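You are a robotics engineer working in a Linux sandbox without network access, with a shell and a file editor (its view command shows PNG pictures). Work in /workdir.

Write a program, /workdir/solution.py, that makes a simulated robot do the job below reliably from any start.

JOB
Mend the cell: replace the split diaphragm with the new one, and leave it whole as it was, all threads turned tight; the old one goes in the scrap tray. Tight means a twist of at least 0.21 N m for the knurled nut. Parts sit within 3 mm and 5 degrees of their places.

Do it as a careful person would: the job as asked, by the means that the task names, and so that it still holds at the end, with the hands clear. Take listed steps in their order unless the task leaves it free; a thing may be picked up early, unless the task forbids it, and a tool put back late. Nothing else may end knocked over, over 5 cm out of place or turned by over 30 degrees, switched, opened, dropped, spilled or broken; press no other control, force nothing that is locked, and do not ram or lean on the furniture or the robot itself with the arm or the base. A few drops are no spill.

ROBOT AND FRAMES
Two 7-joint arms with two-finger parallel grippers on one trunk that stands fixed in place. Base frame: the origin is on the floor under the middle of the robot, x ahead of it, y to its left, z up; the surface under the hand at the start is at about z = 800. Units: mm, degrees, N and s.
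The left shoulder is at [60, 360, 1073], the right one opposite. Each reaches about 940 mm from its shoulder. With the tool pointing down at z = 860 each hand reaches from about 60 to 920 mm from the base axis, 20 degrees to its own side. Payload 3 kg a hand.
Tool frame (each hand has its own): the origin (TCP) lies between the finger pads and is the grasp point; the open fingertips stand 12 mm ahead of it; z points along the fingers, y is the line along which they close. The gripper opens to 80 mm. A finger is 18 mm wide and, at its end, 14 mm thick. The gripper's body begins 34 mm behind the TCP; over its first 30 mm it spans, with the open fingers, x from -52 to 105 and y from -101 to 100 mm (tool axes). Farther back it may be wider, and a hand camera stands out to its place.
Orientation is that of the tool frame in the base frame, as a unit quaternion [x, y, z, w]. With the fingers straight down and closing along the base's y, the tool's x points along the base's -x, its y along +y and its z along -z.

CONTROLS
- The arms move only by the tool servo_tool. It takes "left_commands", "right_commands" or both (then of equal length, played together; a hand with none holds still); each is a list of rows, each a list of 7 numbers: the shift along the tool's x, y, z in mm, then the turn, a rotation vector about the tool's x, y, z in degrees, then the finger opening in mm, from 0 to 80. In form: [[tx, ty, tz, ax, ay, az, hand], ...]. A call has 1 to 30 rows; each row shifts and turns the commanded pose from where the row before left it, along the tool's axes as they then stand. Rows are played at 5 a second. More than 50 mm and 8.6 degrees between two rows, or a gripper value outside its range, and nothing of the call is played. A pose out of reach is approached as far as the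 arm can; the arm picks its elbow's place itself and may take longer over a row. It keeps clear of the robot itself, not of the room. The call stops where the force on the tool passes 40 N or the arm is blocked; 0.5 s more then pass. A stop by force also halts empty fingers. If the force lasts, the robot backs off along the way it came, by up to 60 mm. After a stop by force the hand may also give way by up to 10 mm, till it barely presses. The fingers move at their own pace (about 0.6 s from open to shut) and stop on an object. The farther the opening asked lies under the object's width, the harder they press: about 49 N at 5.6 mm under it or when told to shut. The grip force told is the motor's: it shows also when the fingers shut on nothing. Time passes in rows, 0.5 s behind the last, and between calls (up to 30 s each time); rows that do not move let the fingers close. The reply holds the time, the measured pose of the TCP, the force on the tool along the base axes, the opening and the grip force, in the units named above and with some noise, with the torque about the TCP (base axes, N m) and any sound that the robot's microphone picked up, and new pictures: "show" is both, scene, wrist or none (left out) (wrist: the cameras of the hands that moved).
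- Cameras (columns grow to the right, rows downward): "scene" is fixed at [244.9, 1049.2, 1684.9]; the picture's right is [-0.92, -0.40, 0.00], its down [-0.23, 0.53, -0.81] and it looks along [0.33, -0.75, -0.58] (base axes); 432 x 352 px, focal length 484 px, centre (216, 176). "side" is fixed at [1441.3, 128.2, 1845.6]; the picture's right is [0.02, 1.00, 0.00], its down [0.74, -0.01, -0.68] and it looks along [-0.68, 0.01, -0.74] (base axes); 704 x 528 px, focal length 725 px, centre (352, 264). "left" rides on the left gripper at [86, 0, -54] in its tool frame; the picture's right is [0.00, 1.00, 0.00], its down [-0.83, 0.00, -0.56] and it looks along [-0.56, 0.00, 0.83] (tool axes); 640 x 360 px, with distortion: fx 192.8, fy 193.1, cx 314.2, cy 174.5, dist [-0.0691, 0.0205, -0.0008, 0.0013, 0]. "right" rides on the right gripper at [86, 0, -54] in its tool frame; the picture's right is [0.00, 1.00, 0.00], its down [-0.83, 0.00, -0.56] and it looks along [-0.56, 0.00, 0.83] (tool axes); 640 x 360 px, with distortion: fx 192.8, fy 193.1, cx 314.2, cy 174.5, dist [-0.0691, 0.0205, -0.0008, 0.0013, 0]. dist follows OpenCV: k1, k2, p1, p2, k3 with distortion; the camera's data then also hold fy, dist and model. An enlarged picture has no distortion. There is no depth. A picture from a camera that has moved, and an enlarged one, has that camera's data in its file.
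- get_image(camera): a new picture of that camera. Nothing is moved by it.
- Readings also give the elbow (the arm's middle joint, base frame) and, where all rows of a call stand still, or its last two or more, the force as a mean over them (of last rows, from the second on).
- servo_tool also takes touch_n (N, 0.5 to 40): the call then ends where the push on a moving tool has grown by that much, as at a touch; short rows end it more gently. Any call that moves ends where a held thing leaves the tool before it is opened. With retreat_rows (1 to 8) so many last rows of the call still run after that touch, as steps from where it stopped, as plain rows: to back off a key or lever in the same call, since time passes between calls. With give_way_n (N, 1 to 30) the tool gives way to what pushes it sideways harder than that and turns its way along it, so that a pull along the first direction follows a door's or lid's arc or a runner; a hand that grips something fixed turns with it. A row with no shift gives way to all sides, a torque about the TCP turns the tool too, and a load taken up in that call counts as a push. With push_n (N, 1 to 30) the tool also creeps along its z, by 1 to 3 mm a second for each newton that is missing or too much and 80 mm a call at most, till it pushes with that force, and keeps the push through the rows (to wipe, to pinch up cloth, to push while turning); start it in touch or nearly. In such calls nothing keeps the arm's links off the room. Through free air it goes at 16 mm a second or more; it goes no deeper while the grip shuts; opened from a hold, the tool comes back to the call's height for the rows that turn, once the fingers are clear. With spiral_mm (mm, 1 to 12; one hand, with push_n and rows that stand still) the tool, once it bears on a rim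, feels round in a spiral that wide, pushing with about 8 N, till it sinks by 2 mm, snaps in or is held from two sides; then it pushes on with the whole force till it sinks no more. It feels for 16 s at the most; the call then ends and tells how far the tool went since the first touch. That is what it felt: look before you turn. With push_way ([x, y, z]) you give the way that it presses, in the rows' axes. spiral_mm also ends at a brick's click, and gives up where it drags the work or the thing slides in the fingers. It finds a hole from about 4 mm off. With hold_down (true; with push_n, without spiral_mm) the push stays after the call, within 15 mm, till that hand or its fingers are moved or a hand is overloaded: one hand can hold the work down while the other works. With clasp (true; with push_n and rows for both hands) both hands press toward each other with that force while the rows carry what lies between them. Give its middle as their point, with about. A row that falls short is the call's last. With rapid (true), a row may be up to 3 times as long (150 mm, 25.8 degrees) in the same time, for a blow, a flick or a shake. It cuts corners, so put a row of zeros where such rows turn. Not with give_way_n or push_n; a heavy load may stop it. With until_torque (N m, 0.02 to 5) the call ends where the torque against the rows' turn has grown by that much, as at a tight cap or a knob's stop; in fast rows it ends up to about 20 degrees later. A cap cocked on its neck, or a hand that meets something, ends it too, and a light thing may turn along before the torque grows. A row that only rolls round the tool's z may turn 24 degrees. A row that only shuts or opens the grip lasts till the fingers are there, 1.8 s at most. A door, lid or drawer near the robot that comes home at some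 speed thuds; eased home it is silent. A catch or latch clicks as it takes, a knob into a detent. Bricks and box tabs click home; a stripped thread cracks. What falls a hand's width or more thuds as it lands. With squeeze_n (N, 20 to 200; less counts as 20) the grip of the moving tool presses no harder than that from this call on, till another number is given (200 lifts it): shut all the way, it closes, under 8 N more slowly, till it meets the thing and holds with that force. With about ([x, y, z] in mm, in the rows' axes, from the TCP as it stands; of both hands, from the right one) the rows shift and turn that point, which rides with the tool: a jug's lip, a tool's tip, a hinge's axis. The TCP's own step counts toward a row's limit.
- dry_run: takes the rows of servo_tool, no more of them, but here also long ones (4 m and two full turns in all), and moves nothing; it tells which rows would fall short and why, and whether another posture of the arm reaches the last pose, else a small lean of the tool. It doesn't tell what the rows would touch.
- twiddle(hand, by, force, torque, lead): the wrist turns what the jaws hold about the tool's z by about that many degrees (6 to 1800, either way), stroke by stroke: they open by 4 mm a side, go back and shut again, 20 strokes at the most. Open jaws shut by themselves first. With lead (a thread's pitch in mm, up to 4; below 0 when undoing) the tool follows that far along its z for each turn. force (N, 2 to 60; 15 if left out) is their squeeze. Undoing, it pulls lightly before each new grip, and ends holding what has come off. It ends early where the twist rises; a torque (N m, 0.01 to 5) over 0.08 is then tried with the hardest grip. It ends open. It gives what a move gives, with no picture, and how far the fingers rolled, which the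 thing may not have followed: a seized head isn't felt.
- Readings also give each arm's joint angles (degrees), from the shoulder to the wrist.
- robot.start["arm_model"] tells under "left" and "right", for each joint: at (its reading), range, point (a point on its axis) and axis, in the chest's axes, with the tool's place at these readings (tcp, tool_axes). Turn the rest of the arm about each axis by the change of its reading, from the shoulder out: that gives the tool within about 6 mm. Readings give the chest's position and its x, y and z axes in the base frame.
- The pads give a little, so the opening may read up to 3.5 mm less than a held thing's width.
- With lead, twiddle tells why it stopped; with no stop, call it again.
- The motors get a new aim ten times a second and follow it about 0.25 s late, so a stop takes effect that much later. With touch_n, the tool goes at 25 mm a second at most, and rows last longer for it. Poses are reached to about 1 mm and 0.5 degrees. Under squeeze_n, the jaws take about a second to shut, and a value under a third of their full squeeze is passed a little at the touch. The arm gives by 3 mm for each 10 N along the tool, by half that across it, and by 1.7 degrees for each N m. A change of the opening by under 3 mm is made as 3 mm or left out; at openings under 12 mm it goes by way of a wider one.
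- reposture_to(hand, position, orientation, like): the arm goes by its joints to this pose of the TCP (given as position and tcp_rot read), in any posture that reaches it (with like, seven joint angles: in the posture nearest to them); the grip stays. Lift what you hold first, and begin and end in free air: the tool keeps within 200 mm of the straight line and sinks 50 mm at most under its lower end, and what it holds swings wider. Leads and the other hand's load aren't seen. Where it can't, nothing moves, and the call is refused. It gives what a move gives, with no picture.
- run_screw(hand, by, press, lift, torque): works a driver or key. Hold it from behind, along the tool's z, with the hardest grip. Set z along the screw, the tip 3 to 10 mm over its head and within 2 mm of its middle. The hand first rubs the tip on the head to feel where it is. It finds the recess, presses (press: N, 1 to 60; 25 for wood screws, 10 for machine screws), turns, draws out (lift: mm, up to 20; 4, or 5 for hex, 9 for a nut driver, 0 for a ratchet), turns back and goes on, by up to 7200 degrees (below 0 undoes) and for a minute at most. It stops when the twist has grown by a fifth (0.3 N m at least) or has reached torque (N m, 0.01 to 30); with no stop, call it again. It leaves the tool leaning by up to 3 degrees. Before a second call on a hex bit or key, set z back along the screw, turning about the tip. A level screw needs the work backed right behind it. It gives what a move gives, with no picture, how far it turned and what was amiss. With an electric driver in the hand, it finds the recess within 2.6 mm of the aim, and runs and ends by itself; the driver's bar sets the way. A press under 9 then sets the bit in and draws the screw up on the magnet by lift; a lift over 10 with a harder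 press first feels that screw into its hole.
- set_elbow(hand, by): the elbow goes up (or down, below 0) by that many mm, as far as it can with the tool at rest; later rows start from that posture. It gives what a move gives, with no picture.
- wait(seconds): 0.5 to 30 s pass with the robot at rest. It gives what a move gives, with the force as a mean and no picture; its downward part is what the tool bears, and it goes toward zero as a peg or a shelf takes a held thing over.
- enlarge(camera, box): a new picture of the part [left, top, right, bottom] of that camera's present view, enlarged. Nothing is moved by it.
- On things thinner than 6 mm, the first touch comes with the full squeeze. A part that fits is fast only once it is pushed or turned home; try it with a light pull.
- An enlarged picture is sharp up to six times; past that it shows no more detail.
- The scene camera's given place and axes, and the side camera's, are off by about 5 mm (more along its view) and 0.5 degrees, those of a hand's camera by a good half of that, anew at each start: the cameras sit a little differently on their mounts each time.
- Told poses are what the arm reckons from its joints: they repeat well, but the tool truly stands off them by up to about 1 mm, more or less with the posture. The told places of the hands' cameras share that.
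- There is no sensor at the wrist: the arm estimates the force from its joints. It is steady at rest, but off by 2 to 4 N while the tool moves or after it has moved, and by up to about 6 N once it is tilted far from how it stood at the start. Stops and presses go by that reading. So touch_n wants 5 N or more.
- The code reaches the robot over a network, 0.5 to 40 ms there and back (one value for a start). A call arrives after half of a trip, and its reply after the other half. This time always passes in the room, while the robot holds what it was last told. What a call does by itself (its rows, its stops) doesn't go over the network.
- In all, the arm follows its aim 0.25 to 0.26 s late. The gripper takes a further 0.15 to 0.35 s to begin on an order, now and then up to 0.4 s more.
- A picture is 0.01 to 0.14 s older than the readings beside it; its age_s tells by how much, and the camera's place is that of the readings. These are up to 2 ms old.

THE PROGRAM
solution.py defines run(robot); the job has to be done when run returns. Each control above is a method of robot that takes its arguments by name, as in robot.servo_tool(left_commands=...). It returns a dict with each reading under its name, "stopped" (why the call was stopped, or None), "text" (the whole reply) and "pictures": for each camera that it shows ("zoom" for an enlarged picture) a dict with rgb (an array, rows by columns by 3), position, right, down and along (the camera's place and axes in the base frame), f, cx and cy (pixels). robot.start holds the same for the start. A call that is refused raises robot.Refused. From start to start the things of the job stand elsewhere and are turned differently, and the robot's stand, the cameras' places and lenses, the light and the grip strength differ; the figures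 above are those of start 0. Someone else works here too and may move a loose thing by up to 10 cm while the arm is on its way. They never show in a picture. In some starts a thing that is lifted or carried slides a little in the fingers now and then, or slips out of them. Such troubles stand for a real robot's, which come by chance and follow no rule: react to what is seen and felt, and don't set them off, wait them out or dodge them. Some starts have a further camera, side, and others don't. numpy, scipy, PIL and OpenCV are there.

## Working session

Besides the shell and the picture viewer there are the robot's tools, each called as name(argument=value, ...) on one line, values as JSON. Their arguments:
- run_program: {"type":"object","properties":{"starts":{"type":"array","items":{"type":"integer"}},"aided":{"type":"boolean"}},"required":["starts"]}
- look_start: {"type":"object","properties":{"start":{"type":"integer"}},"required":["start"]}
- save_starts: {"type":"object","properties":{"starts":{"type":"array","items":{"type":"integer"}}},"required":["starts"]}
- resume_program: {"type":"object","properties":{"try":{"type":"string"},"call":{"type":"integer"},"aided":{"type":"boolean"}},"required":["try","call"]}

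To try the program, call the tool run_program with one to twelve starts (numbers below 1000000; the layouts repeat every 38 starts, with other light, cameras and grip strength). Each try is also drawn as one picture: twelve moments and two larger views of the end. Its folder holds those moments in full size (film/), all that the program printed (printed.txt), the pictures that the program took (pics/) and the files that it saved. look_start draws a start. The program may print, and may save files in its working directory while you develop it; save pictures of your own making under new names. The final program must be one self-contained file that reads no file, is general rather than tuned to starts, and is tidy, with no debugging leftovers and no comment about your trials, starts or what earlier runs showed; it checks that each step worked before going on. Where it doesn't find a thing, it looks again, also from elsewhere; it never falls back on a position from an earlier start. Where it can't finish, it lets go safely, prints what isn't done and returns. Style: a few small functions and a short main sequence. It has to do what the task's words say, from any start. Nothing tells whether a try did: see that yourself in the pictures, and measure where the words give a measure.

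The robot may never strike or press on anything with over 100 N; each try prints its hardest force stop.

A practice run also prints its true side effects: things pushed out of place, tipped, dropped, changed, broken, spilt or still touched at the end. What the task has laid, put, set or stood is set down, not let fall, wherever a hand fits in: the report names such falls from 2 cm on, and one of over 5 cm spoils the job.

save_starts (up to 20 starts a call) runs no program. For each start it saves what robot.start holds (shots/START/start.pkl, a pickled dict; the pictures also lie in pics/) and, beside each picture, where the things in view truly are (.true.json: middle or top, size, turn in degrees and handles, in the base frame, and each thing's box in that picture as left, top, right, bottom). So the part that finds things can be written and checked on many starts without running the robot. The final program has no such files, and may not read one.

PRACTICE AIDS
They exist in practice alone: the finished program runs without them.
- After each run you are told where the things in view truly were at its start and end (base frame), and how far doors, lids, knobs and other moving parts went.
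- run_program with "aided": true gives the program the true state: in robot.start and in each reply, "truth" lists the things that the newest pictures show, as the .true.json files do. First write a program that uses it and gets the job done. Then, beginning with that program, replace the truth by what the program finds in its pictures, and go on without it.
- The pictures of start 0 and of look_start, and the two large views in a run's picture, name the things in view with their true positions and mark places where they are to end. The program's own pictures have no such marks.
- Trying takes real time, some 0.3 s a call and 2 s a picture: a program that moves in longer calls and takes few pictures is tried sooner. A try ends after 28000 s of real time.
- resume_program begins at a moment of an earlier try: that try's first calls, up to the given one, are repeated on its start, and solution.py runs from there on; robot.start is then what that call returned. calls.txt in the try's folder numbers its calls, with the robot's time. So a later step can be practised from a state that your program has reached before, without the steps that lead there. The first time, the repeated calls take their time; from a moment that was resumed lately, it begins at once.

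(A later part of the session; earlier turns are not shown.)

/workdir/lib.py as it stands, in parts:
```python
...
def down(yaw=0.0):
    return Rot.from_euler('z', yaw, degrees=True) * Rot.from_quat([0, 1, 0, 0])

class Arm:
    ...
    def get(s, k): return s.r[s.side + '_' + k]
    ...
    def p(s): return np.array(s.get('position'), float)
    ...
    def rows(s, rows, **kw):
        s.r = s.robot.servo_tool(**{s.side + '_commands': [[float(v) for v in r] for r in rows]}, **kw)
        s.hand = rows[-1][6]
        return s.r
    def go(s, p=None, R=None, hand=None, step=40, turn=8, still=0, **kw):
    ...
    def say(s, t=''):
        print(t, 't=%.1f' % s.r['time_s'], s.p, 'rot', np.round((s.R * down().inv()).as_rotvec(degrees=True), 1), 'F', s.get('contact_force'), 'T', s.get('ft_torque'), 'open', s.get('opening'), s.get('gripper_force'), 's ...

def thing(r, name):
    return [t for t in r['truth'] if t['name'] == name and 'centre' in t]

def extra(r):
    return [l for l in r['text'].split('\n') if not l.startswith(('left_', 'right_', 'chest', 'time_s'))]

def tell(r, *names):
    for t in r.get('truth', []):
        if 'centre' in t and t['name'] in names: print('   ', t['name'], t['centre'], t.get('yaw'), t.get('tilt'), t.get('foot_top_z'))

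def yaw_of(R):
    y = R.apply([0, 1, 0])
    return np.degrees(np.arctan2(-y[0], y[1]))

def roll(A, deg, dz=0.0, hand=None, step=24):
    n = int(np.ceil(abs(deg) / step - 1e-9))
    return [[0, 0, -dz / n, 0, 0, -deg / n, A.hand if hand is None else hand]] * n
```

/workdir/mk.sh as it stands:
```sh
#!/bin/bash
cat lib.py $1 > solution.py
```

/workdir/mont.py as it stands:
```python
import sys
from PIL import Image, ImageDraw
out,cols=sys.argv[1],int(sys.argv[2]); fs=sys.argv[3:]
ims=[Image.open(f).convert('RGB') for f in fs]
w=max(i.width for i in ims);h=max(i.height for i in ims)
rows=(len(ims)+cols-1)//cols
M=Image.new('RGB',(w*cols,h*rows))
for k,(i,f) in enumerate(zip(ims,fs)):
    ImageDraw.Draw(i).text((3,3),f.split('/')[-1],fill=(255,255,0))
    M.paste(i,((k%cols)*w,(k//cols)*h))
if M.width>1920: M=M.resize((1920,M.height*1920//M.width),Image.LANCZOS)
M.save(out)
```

```bash
cd /workdir; d=$(ls -d runs/* | tail -1); echo $d; cat $d/printed.txt | grep -v -E "nut \[(704|625)"; python3 mont.py pics/a.png 2 $(ls $d/pics/*zoom.png | tail -6)
```

```text
runs/006_start10
795 every row is in reach ['stopped', 'text', 'every row is in reach', 'truth', 'pictures']
800 every row is in reach ['stopped', 'text', 'every row is in reach', 'truth', 'pictures']
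804 every row is in reach ['stopped', 'text', 'every row is in reach', 'truth', 'pictures']
807 every row is in reach ['stopped', 'text', 'every row is in reach', 'truth', 'pictures']
810 every row is in reach ['stopped', 'text', 'every row is in reach', 'truth', 'pictures']
815 left hand would fall short: row 1 (row 1: the arm is stretched; short by 10.0 mm and 0.0 degrees; no clear posture reaches the last pose from here; it does with the tool turned by [0.0, -30.0, 0.0] degrees about the base axes) ['stopped', 'text', 'left hand would fall short', 'truth', 'pictures']
 t=2.3 [620.8 112.  941.8] rot [0.1 0.2 0. ] F [-2.5, 0.9, 2.3] T [-0.02, -0.18, -0.02] open 38.1 0.1 stop None
 t=4.6 [621.  111.9 942.3] rot [ -0.3  -0.  162.1] F [-0.6, 0.0, 2.0] T [0.07, 0.07, 0.01] open 38.1 0.1 stop None
[-14.5, 25.4, 41.3, 111.5, -21.5, 50.7, -160.1]
 t=6.0 [621.6 112.8 892. ] rot [  0.8   0.2 162.5] F [-1.2, 0.6, 2.3] T [-0.01, -0.1, -0.03] open 38.1 0.0 stop None
shut t=7.1 [621.1 112.  892.1] rot [  0.7  -0.  162.5] F [-1.6, -0.6, 3.8] T [-0.08, -0.01, -0.1] open 25.9 48.5 stop None
turned t=9.8 [620.8 112.  892.9] rot [-0.1  0.2 42.9] F [0.1, -2.0, -2.7] T [-0.03, -0.07, 0.0] open 25.8 48.5 stop None
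[25.8, 24.3, -2.1, 113.2, 1.6, 42.6, 65.6] ["left joints allow a turn about the tool's z of: [310.0, -90.0]"]
    knurled nut [621.0, 112.0, 877.0] 152.0 0 [867.0, 887.0]
open t=11.2 [621.7 112.6 893.3] rot [-0.1  0.2 42.5] F [-1.3, 0.0, 2.0] T [0.0, -0.16, -0.03] open 35.8 0.2 stop None
back t=13.7 [621.7 112.8 892.8] rot [ -0.   -0.  162.2] F [-2.9, -0.4, 1.7] T [0.12, -0.32, 0.08] open 35.8 0.0 stop None
25.391270875930786
shut t=14.8 [621.3 111.8 892.5] rot [  0.5  -0.  162.5] F [-1.5, -2.5, -0.5] T [0.16, 0.01, -0.07] open 26.9 47.7 stop None
turned t=17.5 [620.7 112.  893.6] rot [-0.1  0.  42.8] F [-0.6, -2.5, -1.3] T [0.01, 0.1, -0.05] open 26.7 48.7 stop None
[25.7, 24.2, -1.9, 113.3, 1.3, 42.5, 65.8] ["left joints allow a turn about the tool's z of: [310.0, -90.0]"]
open t=18.6 [621.8 112.5 893.7] rot [ 0.   0.1 42.3] F [-1.4, -2.0, 1.2] T [0.3, -0.14, 0.01] open 36.6 0.2 stop None
back t=21.2 [621.4 112.6 891.9] rot [  0.3   0.3 162.1] F [-0.9, 0.0, 1.9] T [0.13, -0.02, 0.01] open 36.6 0.1 stop None
42.61819624900818
shut t=22.1 [620.9 112.1 892.3] rot [  0.2   0.2 162.8] F [-1.4, -3.0, 3.5] T [0.28, 0.01, 0.07] open 27.0 48.3 stop None
turned t=24.8 [621.1 112.2 892.9] rot [ 0.   0.1 42.7] F [1.5, 0.4, -4.6] T [-0.15, 0.07, -0.03] open 27.0 47.6 stop None
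[25.5, 24.2, -1.8, 113.2, 1.2, 42.5, 65.7] ["left joints allow a turn about the tool's z of: [310.0, -90.0]"]
open t=26.1 [621.2 111.9 894.1] rot [ 0.   0.1 42.6] F [-0.1, 0.3, 1.4] T [0.06, 0.05, -0.04] open 36.0 0.1 stop None
back t=28.7 [621.4 112.2 892.5] rot [ -0.   -0.5 161.9] F [-1.4, 1.2, 1.4] T [0.01, -0.05, 0.03] open 36.0 0.0 stop None
57.27115321159363
shut t=29.8 [621.2 111.9 892.4] rot [  0.8  -0.3 162.4] F [-1.2, -0.7, 0.4] T [-0.02, 0.04, 0.03] open 26.1 48.0 stop None
turned t=32.5 [620.9 112.  893.3] rot [ 0.   0.1 42.7] F [-1.9, -2.5, -3.0] T [0.02, -0.16, 0.11] open 26.1 48.0 stop None
[25.4, 24.2, -1.7, 113.2, 1.2, 42.7, 65.7] ["left joints allow a turn about the tool's z of: [310.0, -90.0]"]
open t=33.8 [621.6 112.6 893.8] rot [ 0.   0.1 42.8] F [-0.3, -0.7, 1.3] T [0.1, 0.0, 0.06] open 36.2 0.1 stop None
back t=36.4 [621.3 113.1 892.1] rot [  0.3   0.2 162.2] F [-0.1, -1.1, 1.5] T [0.17, 0.02, -0.08] open 36.2 0.1 stop None
72.0880856513977
shut t=37.3 [621.2 112.  892.3] rot [  0.3   0.2 162.6] F [-4.3, -1.7, 1.5] T [0.07, -0.33, -0.13] open 26.9 48.2 stop None
turned t=40.0 [620.9 112.1 893.4] rot [ 0.   0.5 42.7] F [-0.7, -2.1, -3.1] T [-0.07, -0.04, -0.07] open 26.9 48.2 stop None
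[25.3, 24.3, -1.6, 113.1, 1.4, 42.9, 65.5] ["left joints allow a turn about the tool's z of: [310.0, -90.0]"]
open t=41.8 [621.3 112.1 893.7] rot [-0.1  0.5 42.6] F [-0.8, 0.1, 0.6] T [0.0, 0.05, -0.12] open 35.8 0.0 stop None
back t=44.4 [621.1 112.7 892. ] rot [  0.2   0.2 162.1] F [1.1, -0.5, 0.7] T [0.16, 0.18, -0.1] open 35.8 0.0 stop None
84.38781881332397
shut t=45.3 [621.  112.1 891.9] rot [  0.3   0.2 162.8] F [0.5, -2.0, 1.0] T [0.0, 0.2, -0.04] open 27.0 48.0 stop None
turned t=48.0 [621.1 111.9 892.9] rot [-0.1  0.5 42.6] F [-1.7, 0.1, -4.2] T [-0.1, -0.25, 0.09] open 27.0 48.4 stop None
[25.2, 24.3, -1.5, 113.0, 1.4, 42.9, 65.4] ["left joints allow a turn about the tool's z of: [310.0, -90.0]"]
    knurled nut [621.0, 112.0, 881.0] -88.0 0 [871.0, 891.0]
open t=49.7 [621.5 112.9 893.5] rot [ 0.   0.2 42.5] F [-1.7, -0.3, 2.5] T [0.13, -0.19, 0.05] open 36.2 0.0 stop None
back t=52.2 [621.8 112.  893. ] rot [  0.5  -0.2 162.1] F [-2.0, -0.6, 1.9] T [0.15, -0.17, -0.03] open 36.2 0.0 stop None
97.08991384506226
shut t=53.3 [621.5 111.8 892.6] rot [  0.5  -0.2 162.3] F [-3.2, -0.9, 1.6] T [0.04, -0.2, -0.01] open 26.1 47.7 stop None
turned t=56.0 [620.8 111.8 893.4] rot [ 0.   0.4 43.1] F [-4.3, -1.0, 0.1] T [-0.11, -0.12, -0.03] open 26.1 47.6 stop None
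[25.3, 24.3, -1.6, 113.1, 1.4, 42.9, 65.8] ["left joints allow a turn about the tool's z of: [310.0, -90.0]"]
open t=57.8 [621.5 112.8 893.3] rot [-0.1  0.2 42.5] F [-0.5, 0.3, 0.3] T [0.13, 0.02, -0.15] open 36.2 0.1 stop None
back t=60.3 [621.3 112.6 893.4] rot [  0.2  -0.  162.2] F [-1.1, 0.3, 0.8] T [0.02, -0.05, 0.02] open 36.2 0.0 stop None
112.46791911125183
shut t=61.4 [621.4 111.8 893.6] rot [  0.2   0.2 162.6] F [-2.4, -1.1, 0.7] T [-0.02, -0.14, -0.07] open 26.9 47.9 stop None
turned t=64.1 [621.  111.9 894.5] rot [-0.1  0.  42.8] F [-0.7, -3.9, -2.8] T [0.07, -0.01, 0.0] open 26.9 47.6 stop None
[25.3, 24.1, -1.6, 113.3, 1.2, 42.7, 65.8] ["left joints allow a turn about the tool's z of: [310.0, -90.0]"]
open t=65.5 [621.1 112.8 894.6] rot [ 0.4  0.1 42.6] F [-1.9, 0.9, 1.0] T [0.04, -0.06, -0.06] open 35.8 0.0 stop None
back t=68.0 [621.2 112.4 895.1] rot [  0.2   0.2 162.2] F [-1.7, -1.4, 1.7] T [0.22, -0.02, 0.06] open 35.8 0.0 stop None
124.38951778411865
shut t=69.1 [620.9 111.9 894.3] rot [  0.3   0.2 162.4] F [-1.0, -2.9, 1.1] T [0.15, -0.02, -0.05] open 27.0 47.8 stop None
turned t=71.8 [621.2 112.1 895.2] rot [-0.1  0.2 42.9] F [0.5, -1.7, -2.3] T [0.09, 0.08, 0.08] open 27.0 48.1 stop None
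[25.2, 24.1, -1.5, 113.1, 1.1, 42.9, 66.0] ["left joints allow a turn about the tool's z of: [310.0, -90.0]"]
open t=73.2 [621.2 112.  895.3] rot [-0.1  0.2 42.8] F [-1.6, -0.8, 0.6] T [0.18, -0.1, 0.06] open 36.2 0.0 stop None
back t=75.7 [621.7 112.9 895.9] rot [  0.2  -0.2 162.1] F [-0.5, -0.8, 1.4] T [0.14, -0.08, 0.01] open 36.2 0.1 stop None
134.97415041923523
shut t=76.8 [621.2 112.  895.7] rot [  0.3  -0.  162.5] F [-2.0, -2.4, 0.5] T [0.09, -0.01, -0.05] open 26.1 47.9 stop None
turned t=79.5 [621.3 112.5 898.2] rot [ 0.2  0.4 42.7] F [-1.5, -0.4, 1.8] T [0.13, -0.11, 0.03] open 26.1 47.9 stop None
[25.1, 23.9, -1.4, 112.8, 0.9, 43.6, 65.9] ["left joints allow a turn about the tool's z of: [310.0, -90.0]"]
    knurled nut [622.0, 112.0, 886.0] 152.0 1 [876.0, 897.0]
open t=80.7 [621.5 112.3 896.4] rot [ 0.2  0.4 42.6] F [-1.3, -0.2, 1.6] T [0.14, 0.01, 0.12] open 36.2 0.0 stop None
back t=83.3 [621.4 112.3 896.4] rot [  0.7  -0.3 162.2] F [-0.6, 0.6, 0.0] T [0.02, 0.03, -0.03] open 36.2 0.2 stop None
148.37538766860962
shut t=84.5 [621.4 112.  896.6] rot [  0.7  -0.3 162.6] F [-1.6, 0.2, -0.3] T [0.14, -0.07, -0.06] open 26.9 48.3 stop None
turned t=87.2 [621.6 113.2 899.1] rot [-0.1  0.2 42.6] F [-1.4, 1.2, 1.4] T [-0.06, -0.1, -0.08] open 26.6 47.8 stop None
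[24.9, 23.7, -1.2, 113.0, 1.0, 43.4, 65.7] ["left joints allow a turn about the tool's z of: [310.0, -90.0]"]
    knurled nut [621.0, 112.0, 886.0] 36.0 2 [875.0, 896.0]
open t=88.4 [621.4 112.8 897.2] rot [-0.1  0.2 42.6] F [-0.5, 0.8, 0.6] T [-0.02, 0.05, -0.06] open 36.6 0.0 stop None
back t=90.9 [621.4 112.3 898.1] rot [  0.3  -0.3 162.1] F [-2.0, 0.9, 1.9] T [-0.03, -0.19, -0.13] open 36.6 0.1 stop None
159.88325762748718
shut t=92.0 [621.4 112.5 897.6] rot [  0.5  -0.3 162.3] F [-2.4, 0.1, 0.8] T [0.05, -0.15, -0.06] open 27.0 48.6 stop None
turned t=94.7 [621.7 112.4 899.9] rot [ 0.4  0.1 42.5] F [-2.1, -0.6, 0.0] T [0.16, -0.21, 0.07] open 27.0 48.1 stop None
[25.0, 23.7, -1.3, 112.8, 0.5, 43.9, 65.9] ["left joints allow a turn about the tool's z of: [310.0, -90.0]"]
    knurled nut [622.0, 112.0, 886.0] -82.0 1 [876.0, 896.0]
open t=96.1 [621.5 112.5 898.6] rot [ 0.4  0.1 42.5] F [-1.9, -1.2, 3.0] T [0.28, -0.16, 0.06] open 36.2 0.0 stop None
back t=98.6 [621.9 112.4 899.1] rot [  0.2  -0.  162.1] F [-0.9, -0.3, -0.1] T [0.05, -0.01, 0.03] open 36.2 0.1 stop None
172.73018050193787
shut t=99.7 [621.3 112.4 899. ] rot [  0.2  -0.  162.4] F [-1.3, -0.5, 1.3] T [-0.01, -0.09, -0.01] open 26.6 48.0 stop None
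turned t=102.5 [621.1 112.4 901.3] rot [ 0.4  0.4 42.6] F [-2.2, 0.2, 0.6] T [0.02, -0.13, -0.08] open 26.6 48.6 stop None
[24.9, 23.6, -1.1, 112.7, 0.6, 44.1, 65.9] ["left joints allow a turn about the tool's z of: [310.0, -90.0]"]
    knurled nut [621.0, 112.0, 886.0] 157.0 1 [876.0, 896.0]
open t=103.8 [621.1 112.4 899.3] rot [ 0.4  0.4 42.6] F [-1.4, 1.3, 0.5] T [-0.04, -0.12, -0.04] open 36.5 0.1 stop None
back t=106.3 [621.3 112.1 899.5] rot [  0.3  -0.  162.4] F [-1.1, 0.2, 3.3] T [0.09, -0.11, -0.02] open 36.5 0.1 stop None
185.40862131118774
shut t=107.5 [621.5 112.3 899.7] rot [  0.3  -0.  162.5] F [-2.2, 0.0, 0.3] T [-0.03, -0.17, -0.01] open 25.9 47.6 stop None
turned t=110.2 [621.8 112.4 902.4] rot [ 0.1  0.4 42.7] F [-1.0, 0.5, -0.2] T [-0.06, -0.05, -0.06] open 25.9 47.9 stop None
[24.7, 23.5, -1.0, 112.7, 0.8, 44.1, 65.9] ["left joints allow a turn about the tool's z of: [310.0, -90.0]"]
open t=111.5 [621.4 112.7 900.7] rot [ 0.1  0.4 42.7] F [-1.1, 0.2, -0.4] T [0.05, -0.03, 0.01] open 35.8 0.1 stop None
back t=114.0 [621.5 112.4 900.5] rot [  0.3   0.2 162.2] F [-1.4, 1.7, 1.0] T [-0.16, -0.06, -0.04] open 35.8 0.1 stop None
198.38062453269958
```

View /workdir/pics/a.png

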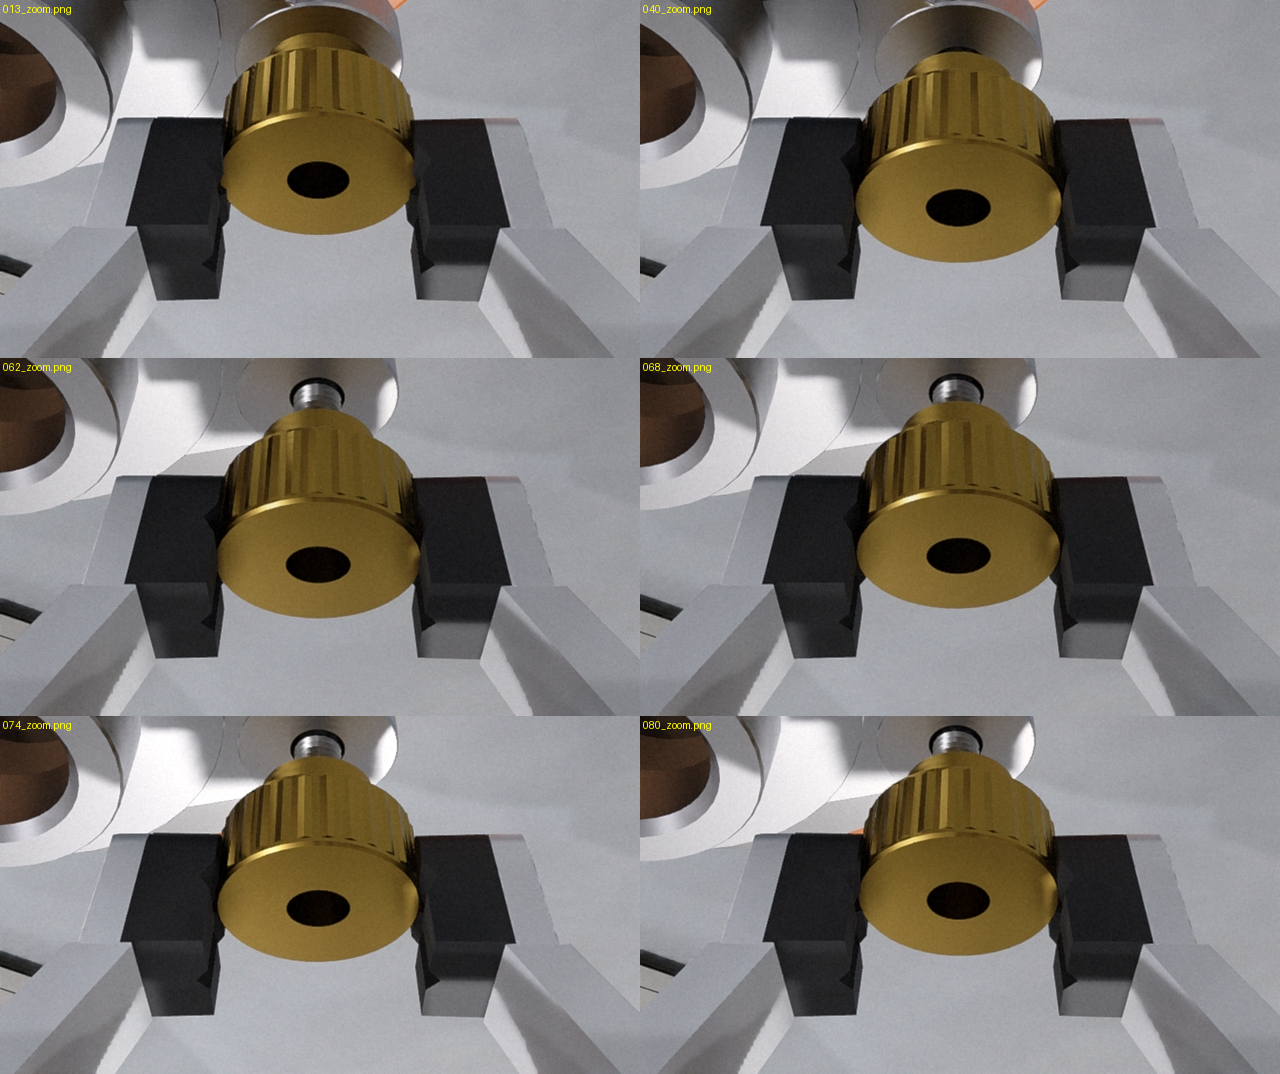

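```bash
cd /workdir; cat > e5.py <<'E'
def run(robot):
    A=Arm(robot,'left'); A.hand=36
    n=np.array([621,112,896.])
    A.rows(roll(A,264)); A.say()
    A.go(n,down(yaw_of(A.R)),still=1); A.say()
    for k in range(8):
        A.rows([[0]*6+[0]]); A.say('shut')
        A.rows(roll(A,-240,-0.83-1.5)+[[0]*6+[0]],until_torque=0.2); A.say('turned'); print(extra(A.r))
        z=robot.enlarge(camera='left', box=[260,200,370,300]); tell(z,'knurled nut')
        A.rows([[0,0,-1.5,0,0,0,0],[0]*6+[36]]); A.say('open')
        A.rows(roll(A,240,max(0,892.6-A.p[2])));
    A.rows([[0]*6+[0]]); A.say('shut')
    A.rows(roll(A,-240,-0.83)+[[0]*6+[0]],until_torque=0.2); A.say('turned'); print(extra(A.r))
    A.rows([[0]*6+[36]]); A.rows(roll(A,240,max(0,892.6-A.p[2])));
    A.rows([[0]*6+[0]]); A.say('shut')
    for k in range(30):
        A.rows(roll(A,-10,-0.035,step=5)+[[0]*6+[0]]*2); A.say('step'); print(yaw_of(A.R), A.get('joint angles')[6], extra(A.r)[1:])
        if abs(A.get('ft_torque')[2])>0.5: break
    z=robot.enlarge(camera='left', box=[260,200,370,300]); tell(z,'knurled nut')
E
./mk.sh e5.py
```

```text
(no output)
```

resume_program(try="006_start10", call=71, aided=true)

```text
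start 10: the program ran to its end; ended at 207 s after 55 calls; force stops 0; side effects: burst nut is still touched; picture: runs/007_start10/film.png
truly, at the start (base frame, mm): new diaphragm middle [767.0, -14.0, 805.0], turned -69.0 degrees; clamp flange middle [663.0, 67.0, 869.0], turned -87.0 degrees; knurled nut middle [704.0, 69.0, 876.0], turned -87.0 degrees; knurled nut middle [625.0, 18.0, 876.0], turned -87.0 degrees; knurled nut middle [621.0, 112.0, 876.0], turned -87.0 degrees; split diaphragm middle [650.0, 66.0, 852.0], turned -87.0 degrees; scrap tray top [646.0, -264.0, 803.0], turned -87.0 degrees; scrap tray middle [646.0, -264.0, 815.0], turned -87.0 degrees
truly, at the end (base frame, mm): new diaphragm middle [767.0, -14.0, 805.0], turned -69.0 degrees; clamp flange middle [663.0, 67.0, 869.0], turned -87.0 degrees; knurled nut middle [704.0, 69.0, 876.0], turned -87.0 degrees; knurled nut middle [625.0, 18.0, 876.0], turned -87.0 degrees; knurled nut middle [621.0, 112.0, 876.0], turned 4.0 degrees; split diaphragm middle [650.0, 66.0, 852.0], turned -87.0 degrees; scrap tray top [646.0, -264.0, 803.0], turned -87.0 degrees; scrap tray middle [646.0, -264.0, 815.0], turned -87.0 degrees; leaflet middle [949.0, -1.0, 933.0], turned -85.0 degrees
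25.0, 18.0, 876.0] -87.0 0 [866.0, 886.0]
    knurled nut [621.0, 112.0, 878.0] 161.0 0 [868.0, 888.0]
open t=175.8 [620.4 112.1 892.1] rot [   0.2   -0.2 -173.2] F [-2.5, 0.2, 0.3] T [0.14, -0.17, -0.08] open 35.8 0.0 stop None
shut t=179.4 [621.1 112.  893. ] rot [-0.1  0.1 66.7] F [-2.1, 0.2, 0.8] T [0.02, -0.14, -0.03] open 27.0 47.7 stop None
turned t=184.1 [621.  111.9 892.6] rot [   0.2    0.  -173.7] F [-2.5, 1.4, 2.6] T [-0.07, -0.04, 0.05] open 27.0 48.4 stop None
["left joints allow a turn about the tool's z of: [90.0, -300.0]"]
    knurled nut [704.0, 69.0, 876.0] -87.0 0 [866.0, 886.0]
    knurled nut [625.0, 18.0, 876.0] -87.0 0 [866.0, 886.0]
    knurled nut [621.0, 112.0, 877.0] -79.0 0 [867.0, 887.0]
open t=185.5 [621.  111.9 892.5] rot [   0.2    0.  -173.7] F [-1.5, 1.3, -0.2] T [-0.08, -0.06, 0.04] open 36.0 0.1 stop None
shut t=189.1 [620.8 111.6 892.7] rot [-0.1 -0.2 66.4] F [-2.1, 0.0, 2.1] T [0.06, -0.03, -0.01] open 26.1 48.1 stop None
turned t=193.5 [621.5 111.9 891.7] rot [   0.     0.2 -173.7] F [2.3, 1.6, -0.2] T [-0.04, -0.08, 0.02] open 26.1 48.2 stop None
["left joints allow a turn about the tool's z of: [90.0, -300.0]"]
shut t=198.0 [621.  112.1 892.8] rot [ 0.  -0.2 66.4] F [-2.6, 1.9, 0.3] T [0.04, -0.06, 0.03] open 26.6 48.1 stop None
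step t=199.4 [621.  112.1 892.8] rot [-0.1 -0.2 56.6] F [-2.7, 0.0, 0.2] T [0.05, -0.1, -0.12] open 26.6 48.3 stop None
56.61677106597554 79.4 []
step t=200.7 [621.  112.1 892.8] rot [-0.1 -0.2 46.8] F [0.3, 0.4, 1.5] T [-0.2, -0.04, -0.1] open 26.6 47.9 stop None
46.773002191544215 70.1 []
step t=202.0 [621.  112.1 892.8] rot [-0.1 -0.2 37.1] F [-1.5, 1.3, 0.8] T [-0.34, -0.28, 0.16] open 26.6 48.1 stop None
37.08705214722142 61.1 []
step t=203.3 [620.7 111.9 892.6] rot [-0.1 -0.1 26.7] F [-0.9, 0.0, 2.0] T [0.23, 0.17, 0.03] open 26.9 47.9 stop None
26.710579571715524 51.4 []
step t=204.7 [620.8 111.9 892.6] rot [-0.1 -0.1 16.4] F [-1.8, -0.9, 1.3] T [-0.06, -0.3, -0.13] open 26.2 47.8 stop None
16.438308650477175 41.8 []
step t=206.0 [621.2 112.  892.6] rot [-0.1 -0.1  7.1] F [-3.0, -1.0, -0.1] T [0.22, -0.14, 0.44] open 25.8 47.8 stop None
7.10966361100276 33.0 []
step t=207.3 [621.3 112.  892.5] rot [-0.1  0.  -2.6] F [-0.5, -0.3, 1.5] T [0.11, -0.02, 0.53] open 26.2 48.0 stop None
-2.6351438927121906 23.9 []
    knurled nut [704.0, 69.0, 876.0] -87.0 0 [866.0, 886.0]
    knurled nut [625.0, 18.0, 876.0] -87.0 0 [866.0, 886.0]
    knurled nut [621.0, 112.0, 876.0] 4.0 0 [866.0, 886.0]
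```

```bash
cd /workdir; d=$(ls -d runs/* | tail -1); echo $d; cat $d/printed.txt | grep -v -E "nut \[(704|625)"
```

```text
runs/007_start10
 t=116.7 [621.5 112.7 900.9] rot [ 0.2  0.4 67.2] F [-1.2, 1.7, -0.6] T [-0.08, -0.02, -0.07] open 35.8 0.1 stop None
 t=117.7 [620.6 111.8 895.8] rot [-0.1 -0.1 66.7] F [-1.0, -0.4, 1.9] T [0.13, -0.11, -0.04] open 35.8 0.0 stop None
shut t=118.6 [620.7 111.9 895.8] rot [-0.1 -0.1 66.7] F [-1.0, -0.2, 1.8] T [0.11, -0.11, -0.03] open 26.9 48.1 stop None
turned t=122.9 [621.7 111.9 895.2] rot [   0.2    0.  -173.8] F [1.0, 0.7, 2.5] T [-0.09, -0.1, 0.02] open 26.9 48.4 stop None
["left joints allow a turn about the tool's z of: [90.0, -300.0]"]
    knurled nut [621.0, 112.0, 883.0] 160.0 0 [873.0, 893.0]
open t=124.6 [620.8 112.2 895.1] rot [   0.2    0.  -173.3] F [-0.3, 0.4, 0.9] T [0.05, 0.07, -0.03] open 35.8 0.0 stop None
shut t=128.2 [621.2 112.3 895.3] rot [ 0.  -0.1 66.8] F [-1.2, 0.6, -0.6] T [0.18, -0.04, 0.02] open 27.0 47.9 stop None
turned t=130.9 [620.9 111.8 894.3] rot [   0.2    0.  -173.8] F [-3.6, 1.8, 3.5] T [-0.05, -0.24, 0.02] open 27.0 47.6 stop None
["left joints allow a turn about the tool's z of: [90.0, -300.0]"]
    knurled nut [621.0, 112.0, 882.0] -80.0 0 [872.0, 892.0]
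open t=132.3 [620.9 111.8 894.3] rot [   0.2    0.  -173.3] F [-1.9, 0.8, 0.4] T [0.05, -0.17, 0.06] open 36.2 0.1 stop None
shut t=135.8 [621.  111.5 894.6] rot [ 0.  -0.1 66.4] F [-3.2, 0.1, 1.2] T [0.07, -0.15, 0.06] open 26.1 48.4 stop None
turned t=138.5 [621.6 112.1 893.9] rot [   0.     0.2 -173.6] F [-2.4, 1.1, 3.8] T [0.08, -0.13, -0.01] open 26.1 47.7 stop None
["left joints allow a turn about the tool's z of: [90.0, -300.0]"]
    knurled nut [621.0, 112.0, 881.0] 42.0 0 [871.0, 891.0]
open t=139.8 [621.  111.8 894.6] rot [   0.     0.2 -173.6] F [-1.8, 0.5, 1.4] T [0.08, -0.1, 0.01] open 36.2 0.1 stop None
shut t=143.3 [621.2 112.5 894.1] rot [-0.1 -0.2 66.4] F [-1.7, -0.1, 1.4] T [0.16, -0.11, 0.11] open 26.9 48.0 stop None
turned t=146.0 [620.8 112.2 893.2] rot [   0.     0.2 -173.6] F [-3.0, 1.2, 3.1] T [0.13, -0.13, 0.01] open 26.9 47.4 stop None
["left joints allow a turn about the tool's z of: [90.0, -300.0]"]
    knurled nut [621.0, 112.0, 880.0] 162.0 0 [870.0, 890.0]
open t=147.7 [620.8 112.2 893.2] rot [   0.     0.2 -173.6] F [-2.6, -0.3, 0.7] T [0.12, -0.13, 0.04] open 35.8 0.0 stop None
shut t=151.3 [620.8 111.5 893.7] rot [-0.1 -0.2 66.3] F [-0.8, 0.5, 1.9] T [0.08, 0.01, -0.08] open 27.0 47.5 stop None
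turned t=156.0 [621.5 111.9 892.7] rot [   0.2   -0.2 -173.8] F [0.8, -0.6, 3.6] T [0.04, -0.06, 0.0] open 27.0 48.4 stop None
["left joints allow a turn about the tool's z of: [90.0, -300.0]"]
    knurled nut [621.0, 112.0, 879.0] -78.0 0 [869.0, 889.0]
open t=157.4 [620.4 112.2 892.5] rot [   0.2   -0.2 -173.3] F [-1.5, -0.2, 0.3] T [0.06, 0.0, 0.02] open 36.0 0.1 stop None
shut t=161.1 [621.2 112.2 893.6] rot [-0.4 -0.1 66.5] F [-1.5, 1.7, 0.1] T [-0.24, -0.18, -0.01] open 26.1 48.2 stop None
turned t=165.0 [621.  111.9 892.8] rot [   0.     0.  -173.8] F [-3.7, -0.5, 6.2] T [0.22, -0.09, -0.04] open 26.1 47.7 stop None
["left joints allow a turn about the tool's z of: [90.0, -300.0]"]
    knurled nut [621.0, 112.0, 879.0] 42.0 0 [869.0, 889.0]
open t=166.1 [621.  111.9 892.7] rot [   0.     0.  -173.3] F [-1.6, -1.4, 2.5] T [0.19, -0.06, -0.01] open 36.2 0.1 stop None
shut t=169.8 [620.9 111.5 893. ] rot [-0.1 -0.2 66.7] F [-1.6, 0.8, 0.6] T [0.02, -0.02, -0.03] open 26.9 48.3 stop None
turned t=174.1 [621.3 112.  891.9] rot [   0.2   -0.2 -173.7] F [-0.1, 0.4, 3.8] T [0.09, -0.14, 0.05] open 26.9 47.9 stop None
["left joints allow a turn about the tool's z of: [90.0, -300.0]"]
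    knurled nut [621.0, 112.0, 878.0] 161.0 0 [868.0, 888.0]
open t=175.8 [620.4 112.1 892.1] rot [   0.2   -0.2 -173.2] F [-2.5, 0.2, 0.3] T [0.14, -0.17, -0.08] open 35.8 0.0 stop None
shut t=179.4 [621.1 112.  893. ] rot [-0.1  0.1 66.7] F [-2.1, 0.2, 0.8] T [0.02, -0.14, -0.03] open 27.0 47.7 stop None
turned t=184.1 [621.  111.9 892.6] rot [   0.2    0.  -173.7] F [-2.5, 1.4, 2.6] T [-0.07, -0.04, 0.05] open 27.0 48.4 stop None
["left joints allow a turn about the tool's z of: [90.0, -300.0]"]
    knurled nut [621.0, 112.0, 877.0] -79.0 0 [867.0, 887.0]
open t=185.5 [621.  111.9 892.5] rot [   0.2    0.  -173.7] F [-1.5, 1.3, -0.2] T [-0.08, -0.06, 0.04] open 36.0 0.1 stop None
shut t=189.1 [620.8 111.6 892.7] rot [-0.1 -0.2 66.4] F [-2.1, 0.0, 2.1] T [0.06, -0.03, -0.01] open 26.1 48.1 stop None
turned t=193.5 [621.5 111.9 891.7] rot [   0.     0.2 -173.7] F [2.3, 1.6, -0.2] T [-0.04, -0.08, 0.02] open 26.1 48.2 stop None
["left joints allow a turn about the tool's z of: [90.0, -300.0]"]
shut t=198.0 [621.  112.1 892.8] rot [ 0.  -0.2 66.4] F [-2.6, 1.9, 0.3] T [0.04, -0.06, 0.03] open 26.6 48.1 stop None
step t=199.4 [621.  112.1 892.8] rot [-0.1 -0.2 56.6] F [-2.7, 0.0, 0.2] T [0.05, -0.1, -0.12] open 26.6 48.3 stop None
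56.61677106597554 79.4 []
step t=200.7 [621.  112.1 892.8] rot [-0.1 -0.2 46.8] F [0.3, 0.4, 1.5] T [-0.2, -0.04, -0.1] open 26.6 47.9 stop None
46.773002191544215 70.1 []
step t=202.0 [621.  112.1 892.8] rot [-0.1 -0.2 37.1] F [-1.5, 1.3, 0.8] T [-0.34, -0.28, 0.16] open 26.6 48.1 stop None
37.08705214722142 61.1 []
step t=203.3 [620.7 111.9 892.6] rot [-0.1 -0.1 26.7] F [-0.9, 0.0, 2.0] T [0.23, 0.17, 0.03] open 26.9 47.9 stop None
26.710579571715524 51.4 []
step t=204.7 [620.8 111.9 892.6] rot [-0.1 -0.1 16.4] F [-1.8, -0.9, 1.3] T [-0.06, -0.3, -0.13] open 26.2 47.8 stop None
16.438308650477175 41.8 []
step t=206.0 [621.2 112.  892.6] rot [-0.1 -0.1  7.1] F [-3.0, -1.0, -0.1] T [0.22, -0.14, 0.44] open 25.8 47.8 stop None
7.10966361100276 33.0 []
step t=207.3 [621.3 112.  892.5] rot [-0.1  0.  -2.6] F [-0.5, -0.3, 1.5] T [0.11, -0.02, 0.53] open 26.2 48.0 stop None
-2.6351438927121906 23.9 []
    knurled nut [621.0, 112.0, 876.0] 4.0 0 [866.0, 886.0]
```

```bash
cd /workdir; tail -14 runs/007_start10/calls.txt; cat > e6.py <<'E'
def ny(robot):
    z=robot.enlarge(camera='left', box=[260,200,370,300])
    return [(t['centre'][2],t['yaw']) for t in thing(z,'knurled nut') if t['centre'][1]>100], [ (t['centre'],t['tilt']) for t in thing(z,'clamp flange')]
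def run(robot):
    A=Arm(robot,'left'); A.hand=36
    n=np.array([621,112,892.6])
    A.say()
    A.rows(roll(A,-12-yaw_of(A.R))); A.say()
    A.go(n-[0,0,8],down(-12),still=1); A.say()
    A.rows([[0]*6+[0]]); A.say('shut'); print(ny(robot))
    A.rows(roll(A,-21,step=7)+[[0]*6+[0]]); print(ny(robot))
    for k in range(22):
        A.rows(roll(A,-3,step=5)+[[0]*6+[0]]*2); print('%.1f'%yaw_of(A.R), A.get('ft_torque'), A.get('opening'), extra(A.r)[1:], ny(robot))
    A.rows([[0]*6+[36]]*2); A.say('open'); print(ny(robot))
    A.rows([[0]*6+[0]]); A.say('shut')
    for k in range(14):
        A.rows(roll(A,3,step=5)+[[0]*6+[0]]*2); print('%.1f'%yaw_of(A.R), A.get('ft_torque'), A.get('opening'), extra(A.r)[1:], ny(robot))
    A.rows([[0]*6+[36]]*2); A.say('open'); print(ny(robot))
    A.rows(roll(A,-12-yaw_of(A.R))); A.say()
    r=robot.twiddle(hand='left',by=80,force=30,torque=0.3,lead=1.25); A.r=r; A.say(); print(extra(r), ny(robot))
E
./mk.sh e6.py
```

```text
113 188.0 s servo_tool
114 189.1 s servo_tool
115 193.5 s servo_tool
116 194.4 s servo_tool
117 196.9 s servo_tool
118 198.0 s servo_tool
119 199.4 s servo_tool
120 200.7 s servo_tool
121 202.0 s servo_tool
122 203.3 s servo_tool
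123 204.7 s servo_tool
124 206.0 s servo_tool
125 207.3 s servo_tool
126 207.3 s enlarge
```

resume_program(try="007_start10", call=117, aided=true)

```text
start 10: the program ran to its end; ended at 261 s after 86 calls; force stops 0; side effects: none; picture: runs/008_start10/film.png
truly, at the start (base frame, mm): new diaphragm middle [767.0, -14.0, 805.0], turned -69.0 degrees; clamp flange middle [663.0, 67.0, 869.0], turned -87.0 degrees; knurled nut middle [704.0, 69.0, 876.0], turned -87.0 degrees; knurled nut middle [625.0, 18.0, 876.0], turned -87.0 degrees; knurled nut middle [621.0, 112.0, 876.0], turned -87.0 degrees; split diaphragm middle [650.0, 66.0, 852.0], turned -87.0 degrees; scrap tray top [646.0, -264.0, 803.0], turned -87.0 degrees; scrap tray middle [646.0, -264.0, 815.0], turned -87.0 degrees
truly, at the end (base frame, mm): new diaphragm middle [767.0, -14.0, 805.0], turned -69.0 degrees; clamp flange middle [663.0, 67.0, 869.0], turned -87.0 degrees; knurled nut middle [704.0, 69.0, 876.0], turned -87.0 degrees; knurled nut middle [625.0, 18.0, 876.0], turned -87.0 degrees; knurled nut middle [621.0, 112.0, 876.0], turned 9.0 degrees; split diaphragm middle [650.0, 66.0, 852.0], turned -87.0 degrees; scrap tray top [646.0, -264.0, 803.0], turned -87.0 degrees; scrap tray middle [646.0, -264.0, 815.0], turned -87.0 degrees; leaflet middle [949.0, -1.0, 933.0], turned -85.0 degrees
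-0.06, -0.11, 0.22] 27.4 [] ([(876.0, 3.0)], [([663.0, 67.0, 869.0], 0)])
-86.1 [-0.01, 0.1, 0.38] 27.4 [] ([(876.0, 3.0)], [([663.0, 67.0, 869.0], 0)])
-89.4 [-0.12, -0.23, 0.07] 27.4 [] ([(876.0, 3.0)], [([663.0, 67.0, 869.0], 0)])
-92.6 [-0.01, -0.44, -0.04] 27.2 [] ([(876.0, 3.0)], [([663.0, 67.0, 869.0], 0)])
-95.6 [-0.04, -0.39, -0.01] 27.0 [] ([(876.0, 3.0)], [([663.0, 67.0, 869.0], 0)])
-98.9 [0.04, -0.12, 0.05] 26.7 [] ([(876.0, 3.0)], [([663.0, 67.0, 869.0], 0)])
open t=228.1 [620.9 112.1 884.4] rot [  0.    0.  -98.5] F [-1.2, 0.9, 0.4] T [-0.03, -0.07, 0.04] open 36.6 0.0 stop None
([(876.0, 3.0)], [([663.0, 67.0, 869.0], 0)])
shut t=229.2 [620.9 112.1 884.5] rot [  0.    0.  -98.6] F [0.2, 0.1, 0.5] T [0.0, -0.23, -0.03] open 26.7 48.1 stop None
-96.3 [-0.07, 0.11, -0.25] 26.9 [] ([(876.0, 3.0)], [([663.0, 67.0, 869.0], 0)])
-93.2 [0.25, -0.41, -0.25] 27.0 [] ([(876.0, 3.0)], [([663.0, 67.0, 869.0], 0)])
-90.2 [-0.08, 0.37, -0.19] 27.4 [] ([(876.0, 4.0)], [([663.0, 67.0, 869.0], 0)])
-87.2 [-0.08, 0.26, -0.2] 27.4 [] ([(876.0, 4.0)], [([663.0, 67.0, 869.0], 0)])
-84.0 [0.06, 0.17, 0.07] 27.4 [] ([(876.0, 4.0)], [([663.0, 67.0, 869.0], 0)])
-80.6 [-0.04, 0.16, 0.01] 27.2 [] ([(876.0, 4.0)], [([663.0, 67.0, 869.0], 0)])
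-77.7 [0.06, -0.08, 0.11] 27.0 [] ([(876.0, 4.0)], [([663.0, 67.0, 869.0], 0)])
-74.5 [0.11, 0.05, 0.28] 26.7 [] ([(876.0, 4.0)], [([663.0, 67.0, 869.0], 0)])
-71.2 [-0.06, 0.12, 0.15] 26.4 [] ([(876.0, 4.0)], [([663.0, 67.0, 869.0], 0)])
-68.9 [0.14, -0.2, 0.07] 26.2 [] ([(876.0, 4.0)], [([663.0, 67.0, 869.0], 0)])
-66.2 [-0.02, -0.01, -0.25] 26.2 [] ([(876.0, 5.0)], [([663.0, 67.0, 869.0], 0)])
-63.3 [-0.26, 0.24, -0.47] 26.2 [] ([(876.0, 7.0)], [([663.0, 67.0, 869.0], 0)])
-60.0 [0.21, -0.31, -0.09] 26.2 [] ([(876.0, 11.0)], [([663.0, 67.0, 869.0], 0)])
-57.0 [-0.12, 0.19, -0.29] 26.2 [] ([(876.0, 14.0)], [([663.0, 67.0, 869.0], 0)])
open t=246.5 [621.2 111.6 884.2] rot [  0.1   0.1 -56.5] F [-1.0, -0.8, 1.1] T [0.09, 0.0, -0.02] open 36.3 0.0 stop None
([(876.0, 14.0)], [([663.0, 67.0, 869.0], 0)])
 t=247.5 [620.6 112.4 884.1] rot [  0.3   0.2 -11.8] F [-1.4, 0.5, 1.4] T [-0.04, -0.01, -0.04] open 36.3 0.1 stop None
 t=260.8 [620.7 112.3 884.1] rot [  0.1   0.3 -26.2] F [-1.7, 1.4, 1.6] T [-0.18, -0.08, 0.05] open 42.4 0.1 stop the twist at the wrist rose to the torque asked for
['fingers rolled: 11.0', 'strokes: 2', 'stopped: the twist at the wrist rose to the torque asked for'] ([(876.0, 9.0)], [([663.0, 67.0, 869.0], 0)])
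```

```bash
cd /workdir; d=$(ls -d runs/* | tail -1); echo $d; cat $d/printed.txt | sed 's/\[(\[663.0, 67.0, 869.0\], 0)\]//'
```

```text
runs/008_start10
 t=196.9 [621.4 112.3 892.8] rot [-0.1 -0.4 67.2] F [-0.8, -0.4, 1.2] T [0.14, -0.02, -0.02] open 36.2 0.1 stop None
 t=198.2 [621.1 112.  892.8] rot [ -0.1  -0.2 -13. ] F [-1.4, -0.1, -0.1] T [0.06, -0.06, 0.08] open 36.2 0.1 stop None
 t=199.2 [620.1 112.1 884.2] rot [  0.3   0.2 -11.6] F [-2.6, 0.1, 0.6] T [0.03, -0.11, -0.05] open 36.2 0.1 stop None
shut t=200.1 [621.2 112.  884.3] rot [  0.3   0.2 -11.6] F [0.4, -0.9, 0.6] T [0.06, -0.02, -0.03] open 27.4 48.5 stop None
([(876.0, 42.0)], )
([(876.0, 21.0)], )
-35.5 [0.2, 0.03, 0.3] 27.4 [] ([(876.0, 18.0)], )
-38.5 [0.25, -0.3, 0.21] 27.4 [] ([(876.0, 15.0)], )
-41.4 [0.26, -0.17, 0.16] 27.4 [] ([(876.0, 14.0)], )
-44.4 [0.07, 0.03, 0.01] 27.2 [] ([(876.0, 14.0)], )
-47.6 [-0.14, 0.12, 0.1] 27.0 [] ([(876.0, 14.0)], )
-50.9 [0.11, -0.14, 0.07] 26.9 [] ([(876.0, 14.0)], )
-53.8 [-0.23, 0.0, -0.15] 26.6 [] ([(876.0, 14.0)], )
-56.7 [-0.1, 0.05, 0.08] 26.2 [] ([(876.0, 15.0)], )
-59.0 [-0.28, 0.06, 0.32] 26.2 [] ([(876.0, 13.0)], )
-62.3 [0.05, 0.01, 0.42] 26.2 [] ([(876.0, 11.0)], )
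-65.1 [0.05, 0.07, 0.18] 26.2 [] ([(876.0, 8.0)], )
-67.8 [0.08, -0.45, 0.48] 26.2 [] ([(876.0, 6.0)], )
-70.7 [-0.09, 0.32, 0.51] 26.2 [] ([(876.0, 4.0)], )
-73.7 [0.07, 0.38, 0.42] 26.6 [] ([(876.0, 3.0)], )
-76.9 [0.03, -0.13, 0.45] 26.9 [] ([(876.0, 3.0)], )
-80.0 [0.26, -0.3, 0.34] 27.0 [] ([(876.0, 3.0)], )
-83.4 [-0.06, -0.11, 0.22] 27.4 [] ([(876.0, 3.0)], )
-86.1 [-0.01, 0.1, 0.38] 27.4 [] ([(876.0, 3.0)], )
-89.4 [-0.12, -0.23, 0.07] 27.4 [] ([(876.0, 3.0)], )
-92.6 [-0.01, -0.44, -0.04] 27.2 [] ([(876.0, 3.0)], )
-95.6 [-0.04, -0.39, -0.01] 27.0 [] ([(876.0, 3.0)], )
-98.9 [0.04, -0.12, 0.05] 26.7 [] ([(876.0, 3.0)], )
open t=228.1 [620.9 112.1 884.4] rot [  0.    0.  -98.5] F [-1.2, 0.9, 0.4] T [-0.03, -0.07, 0.04] open 36.6 0.0 stop None
([(876.0, 3.0)], )
shut t=229.2 [620.9 112.1 884.5] rot [  0.    0.  -98.6] F [0.2, 0.1, 0.5] T [0.0, -0.23, -0.03] open 26.7 48.1 stop None
-96.3 [-0.07, 0.11, -0.25] 26.9 [] ([(876.0, 3.0)], )
-93.2 [0.25, -0.41, -0.25] 27.0 [] ([(876.0, 3.0)], )
-90.2 [-0.08, 0.37, -0.19] 27.4 [] ([(876.0, 4.0)], )
-87.2 [-0.08, 0.26, -0.2] 27.4 [] ([(876.0, 4.0)], )
-84.0 [0.06, 0.17, 0.07] 27.4 [] ([(876.0, 4.0)], )
-80.6 [-0.04, 0.16, 0.01] 27.2 [] ([(876.0, 4.0)], )
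-77.7 [0.06, -0.08, 0.11] 27.0 [] ([(876.0, 4.0)], )
-74.5 [0.11, 0.05, 0.28] 26.7 [] ([(876.0, 4.0)], )
-71.2 [-0.06, 0.12, 0.15] 26.4 [] ([(876.0, 4.0)], )
-68.9 [0.14, -0.2, 0.07] 26.2 [] ([(876.0, 4.0)], )
-66.2 [-0.02, -0.01, -0.25] 26.2 [] ([(876.0, 5.0)], )
-63.3 [-0.26, 0.24, -0.47] 26.2 [] ([(876.0, 7.0)], )
-60.0 [0.21, -0.31, -0.09] 26.2 [] ([(876.0, 11.0)], )
-57.0 [-0.12, 0.19, -0.29] 26.2 [] ([(876.0, 14.0)], )
open t=246.5 [621.2 111.6 884.2] rot [  0.1   0.1 -56.5] F [-1.0, -0.8, 1.1] T [0.09, 0.0, -0.02] open 36.3 0.0 stop None
([(876.0, 14.0)], )
 t=247.5 [620.6 112.4 884.1] rot [  0.3   0.2 -11.8] F [-1.4, 0.5, 1.4] T [-0.04, -0.01, -0.04] open 36.3 0.1 stop None
 t=260.8 [620.7 112.3 884.1] rot [  0.1   0.3 -26.2] F [-1.7, 1.4, 1.6] T [-0.18, -0.08, 0.05] open 42.4 0.1 stop the twist at the wrist rose to the torque asked for
['fingers rolled: 11.0', 'strokes: 2', 'stopped: the twist at the wrist rose to the torque asked for'] ([(876.0, 9.0)], )
```

```bash
cd /workdir; cat > e7.py <<'E'
import pickle
def run(robot):
    L=Arm(robot,'left'); Rr=Arm(robot,'right')
    D={'start':{k:v for k,v in robot.start.items() if k!='pictures'}}
    def keep(n,r,cam): D[n]={'pic':r['pictures'][cam],'truth':r.get('truth'),'read':{k:v for k,v in r.items() if k not in('pictures','truth')}}
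    Rr.go([480,-330,1150],down(0),hand=0,still=1,show='wrist'); keep('rsurvey',Rr.r,'right'); print('grip',Rr.get('gripper_force'))
    L.r=Rr.r
    L.go([540,100,1130],down(0),still=1,show='wrist'); keep('survey',L.r,'left')
    N=np.array([t['centre'] for t in thing(L.r,'knurled nut')]); c=N.mean(0)
    L.go([c[0]-20,c[1],1040],down(0),still=1,show='wrist'); keep('high',L.r,'left')
    keep('high_z',robot.enlarge(camera='left',box=[190,90,440,230]),'zoom')
    L.go([c[0]-20,c[1],960],down(60),still=1)
    keep('c0',robot.enlarge(camera='left',box=[170,80,460,243]),'zoom'); D['c0']['tool']=(L.p,L.get('tcp_rot'))
    for k in (1,2):
        L.rows(roll(L,-120)+[[0]*6+[80]])
        keep('c%d'%k,robot.enlarge(camera='left',box=[170,80,460,243]),'zoom'); D['c%d'%k]['tool']=(L.p,L.get('tcp_rot'))
    L.rows([[0]*6+[0]]*2);print('grip',L.get('gripper_force'))
    lf=[t for k in D if k!='start' for t in D[k]['truth'] if t['name']=='leaflet']
    print('cell',c,'leaflet',lf[:1])
    pickle.dump(D,open('views.pkl','wb'))
E
./mk.sh e7.py
```

```text
(no output)
```

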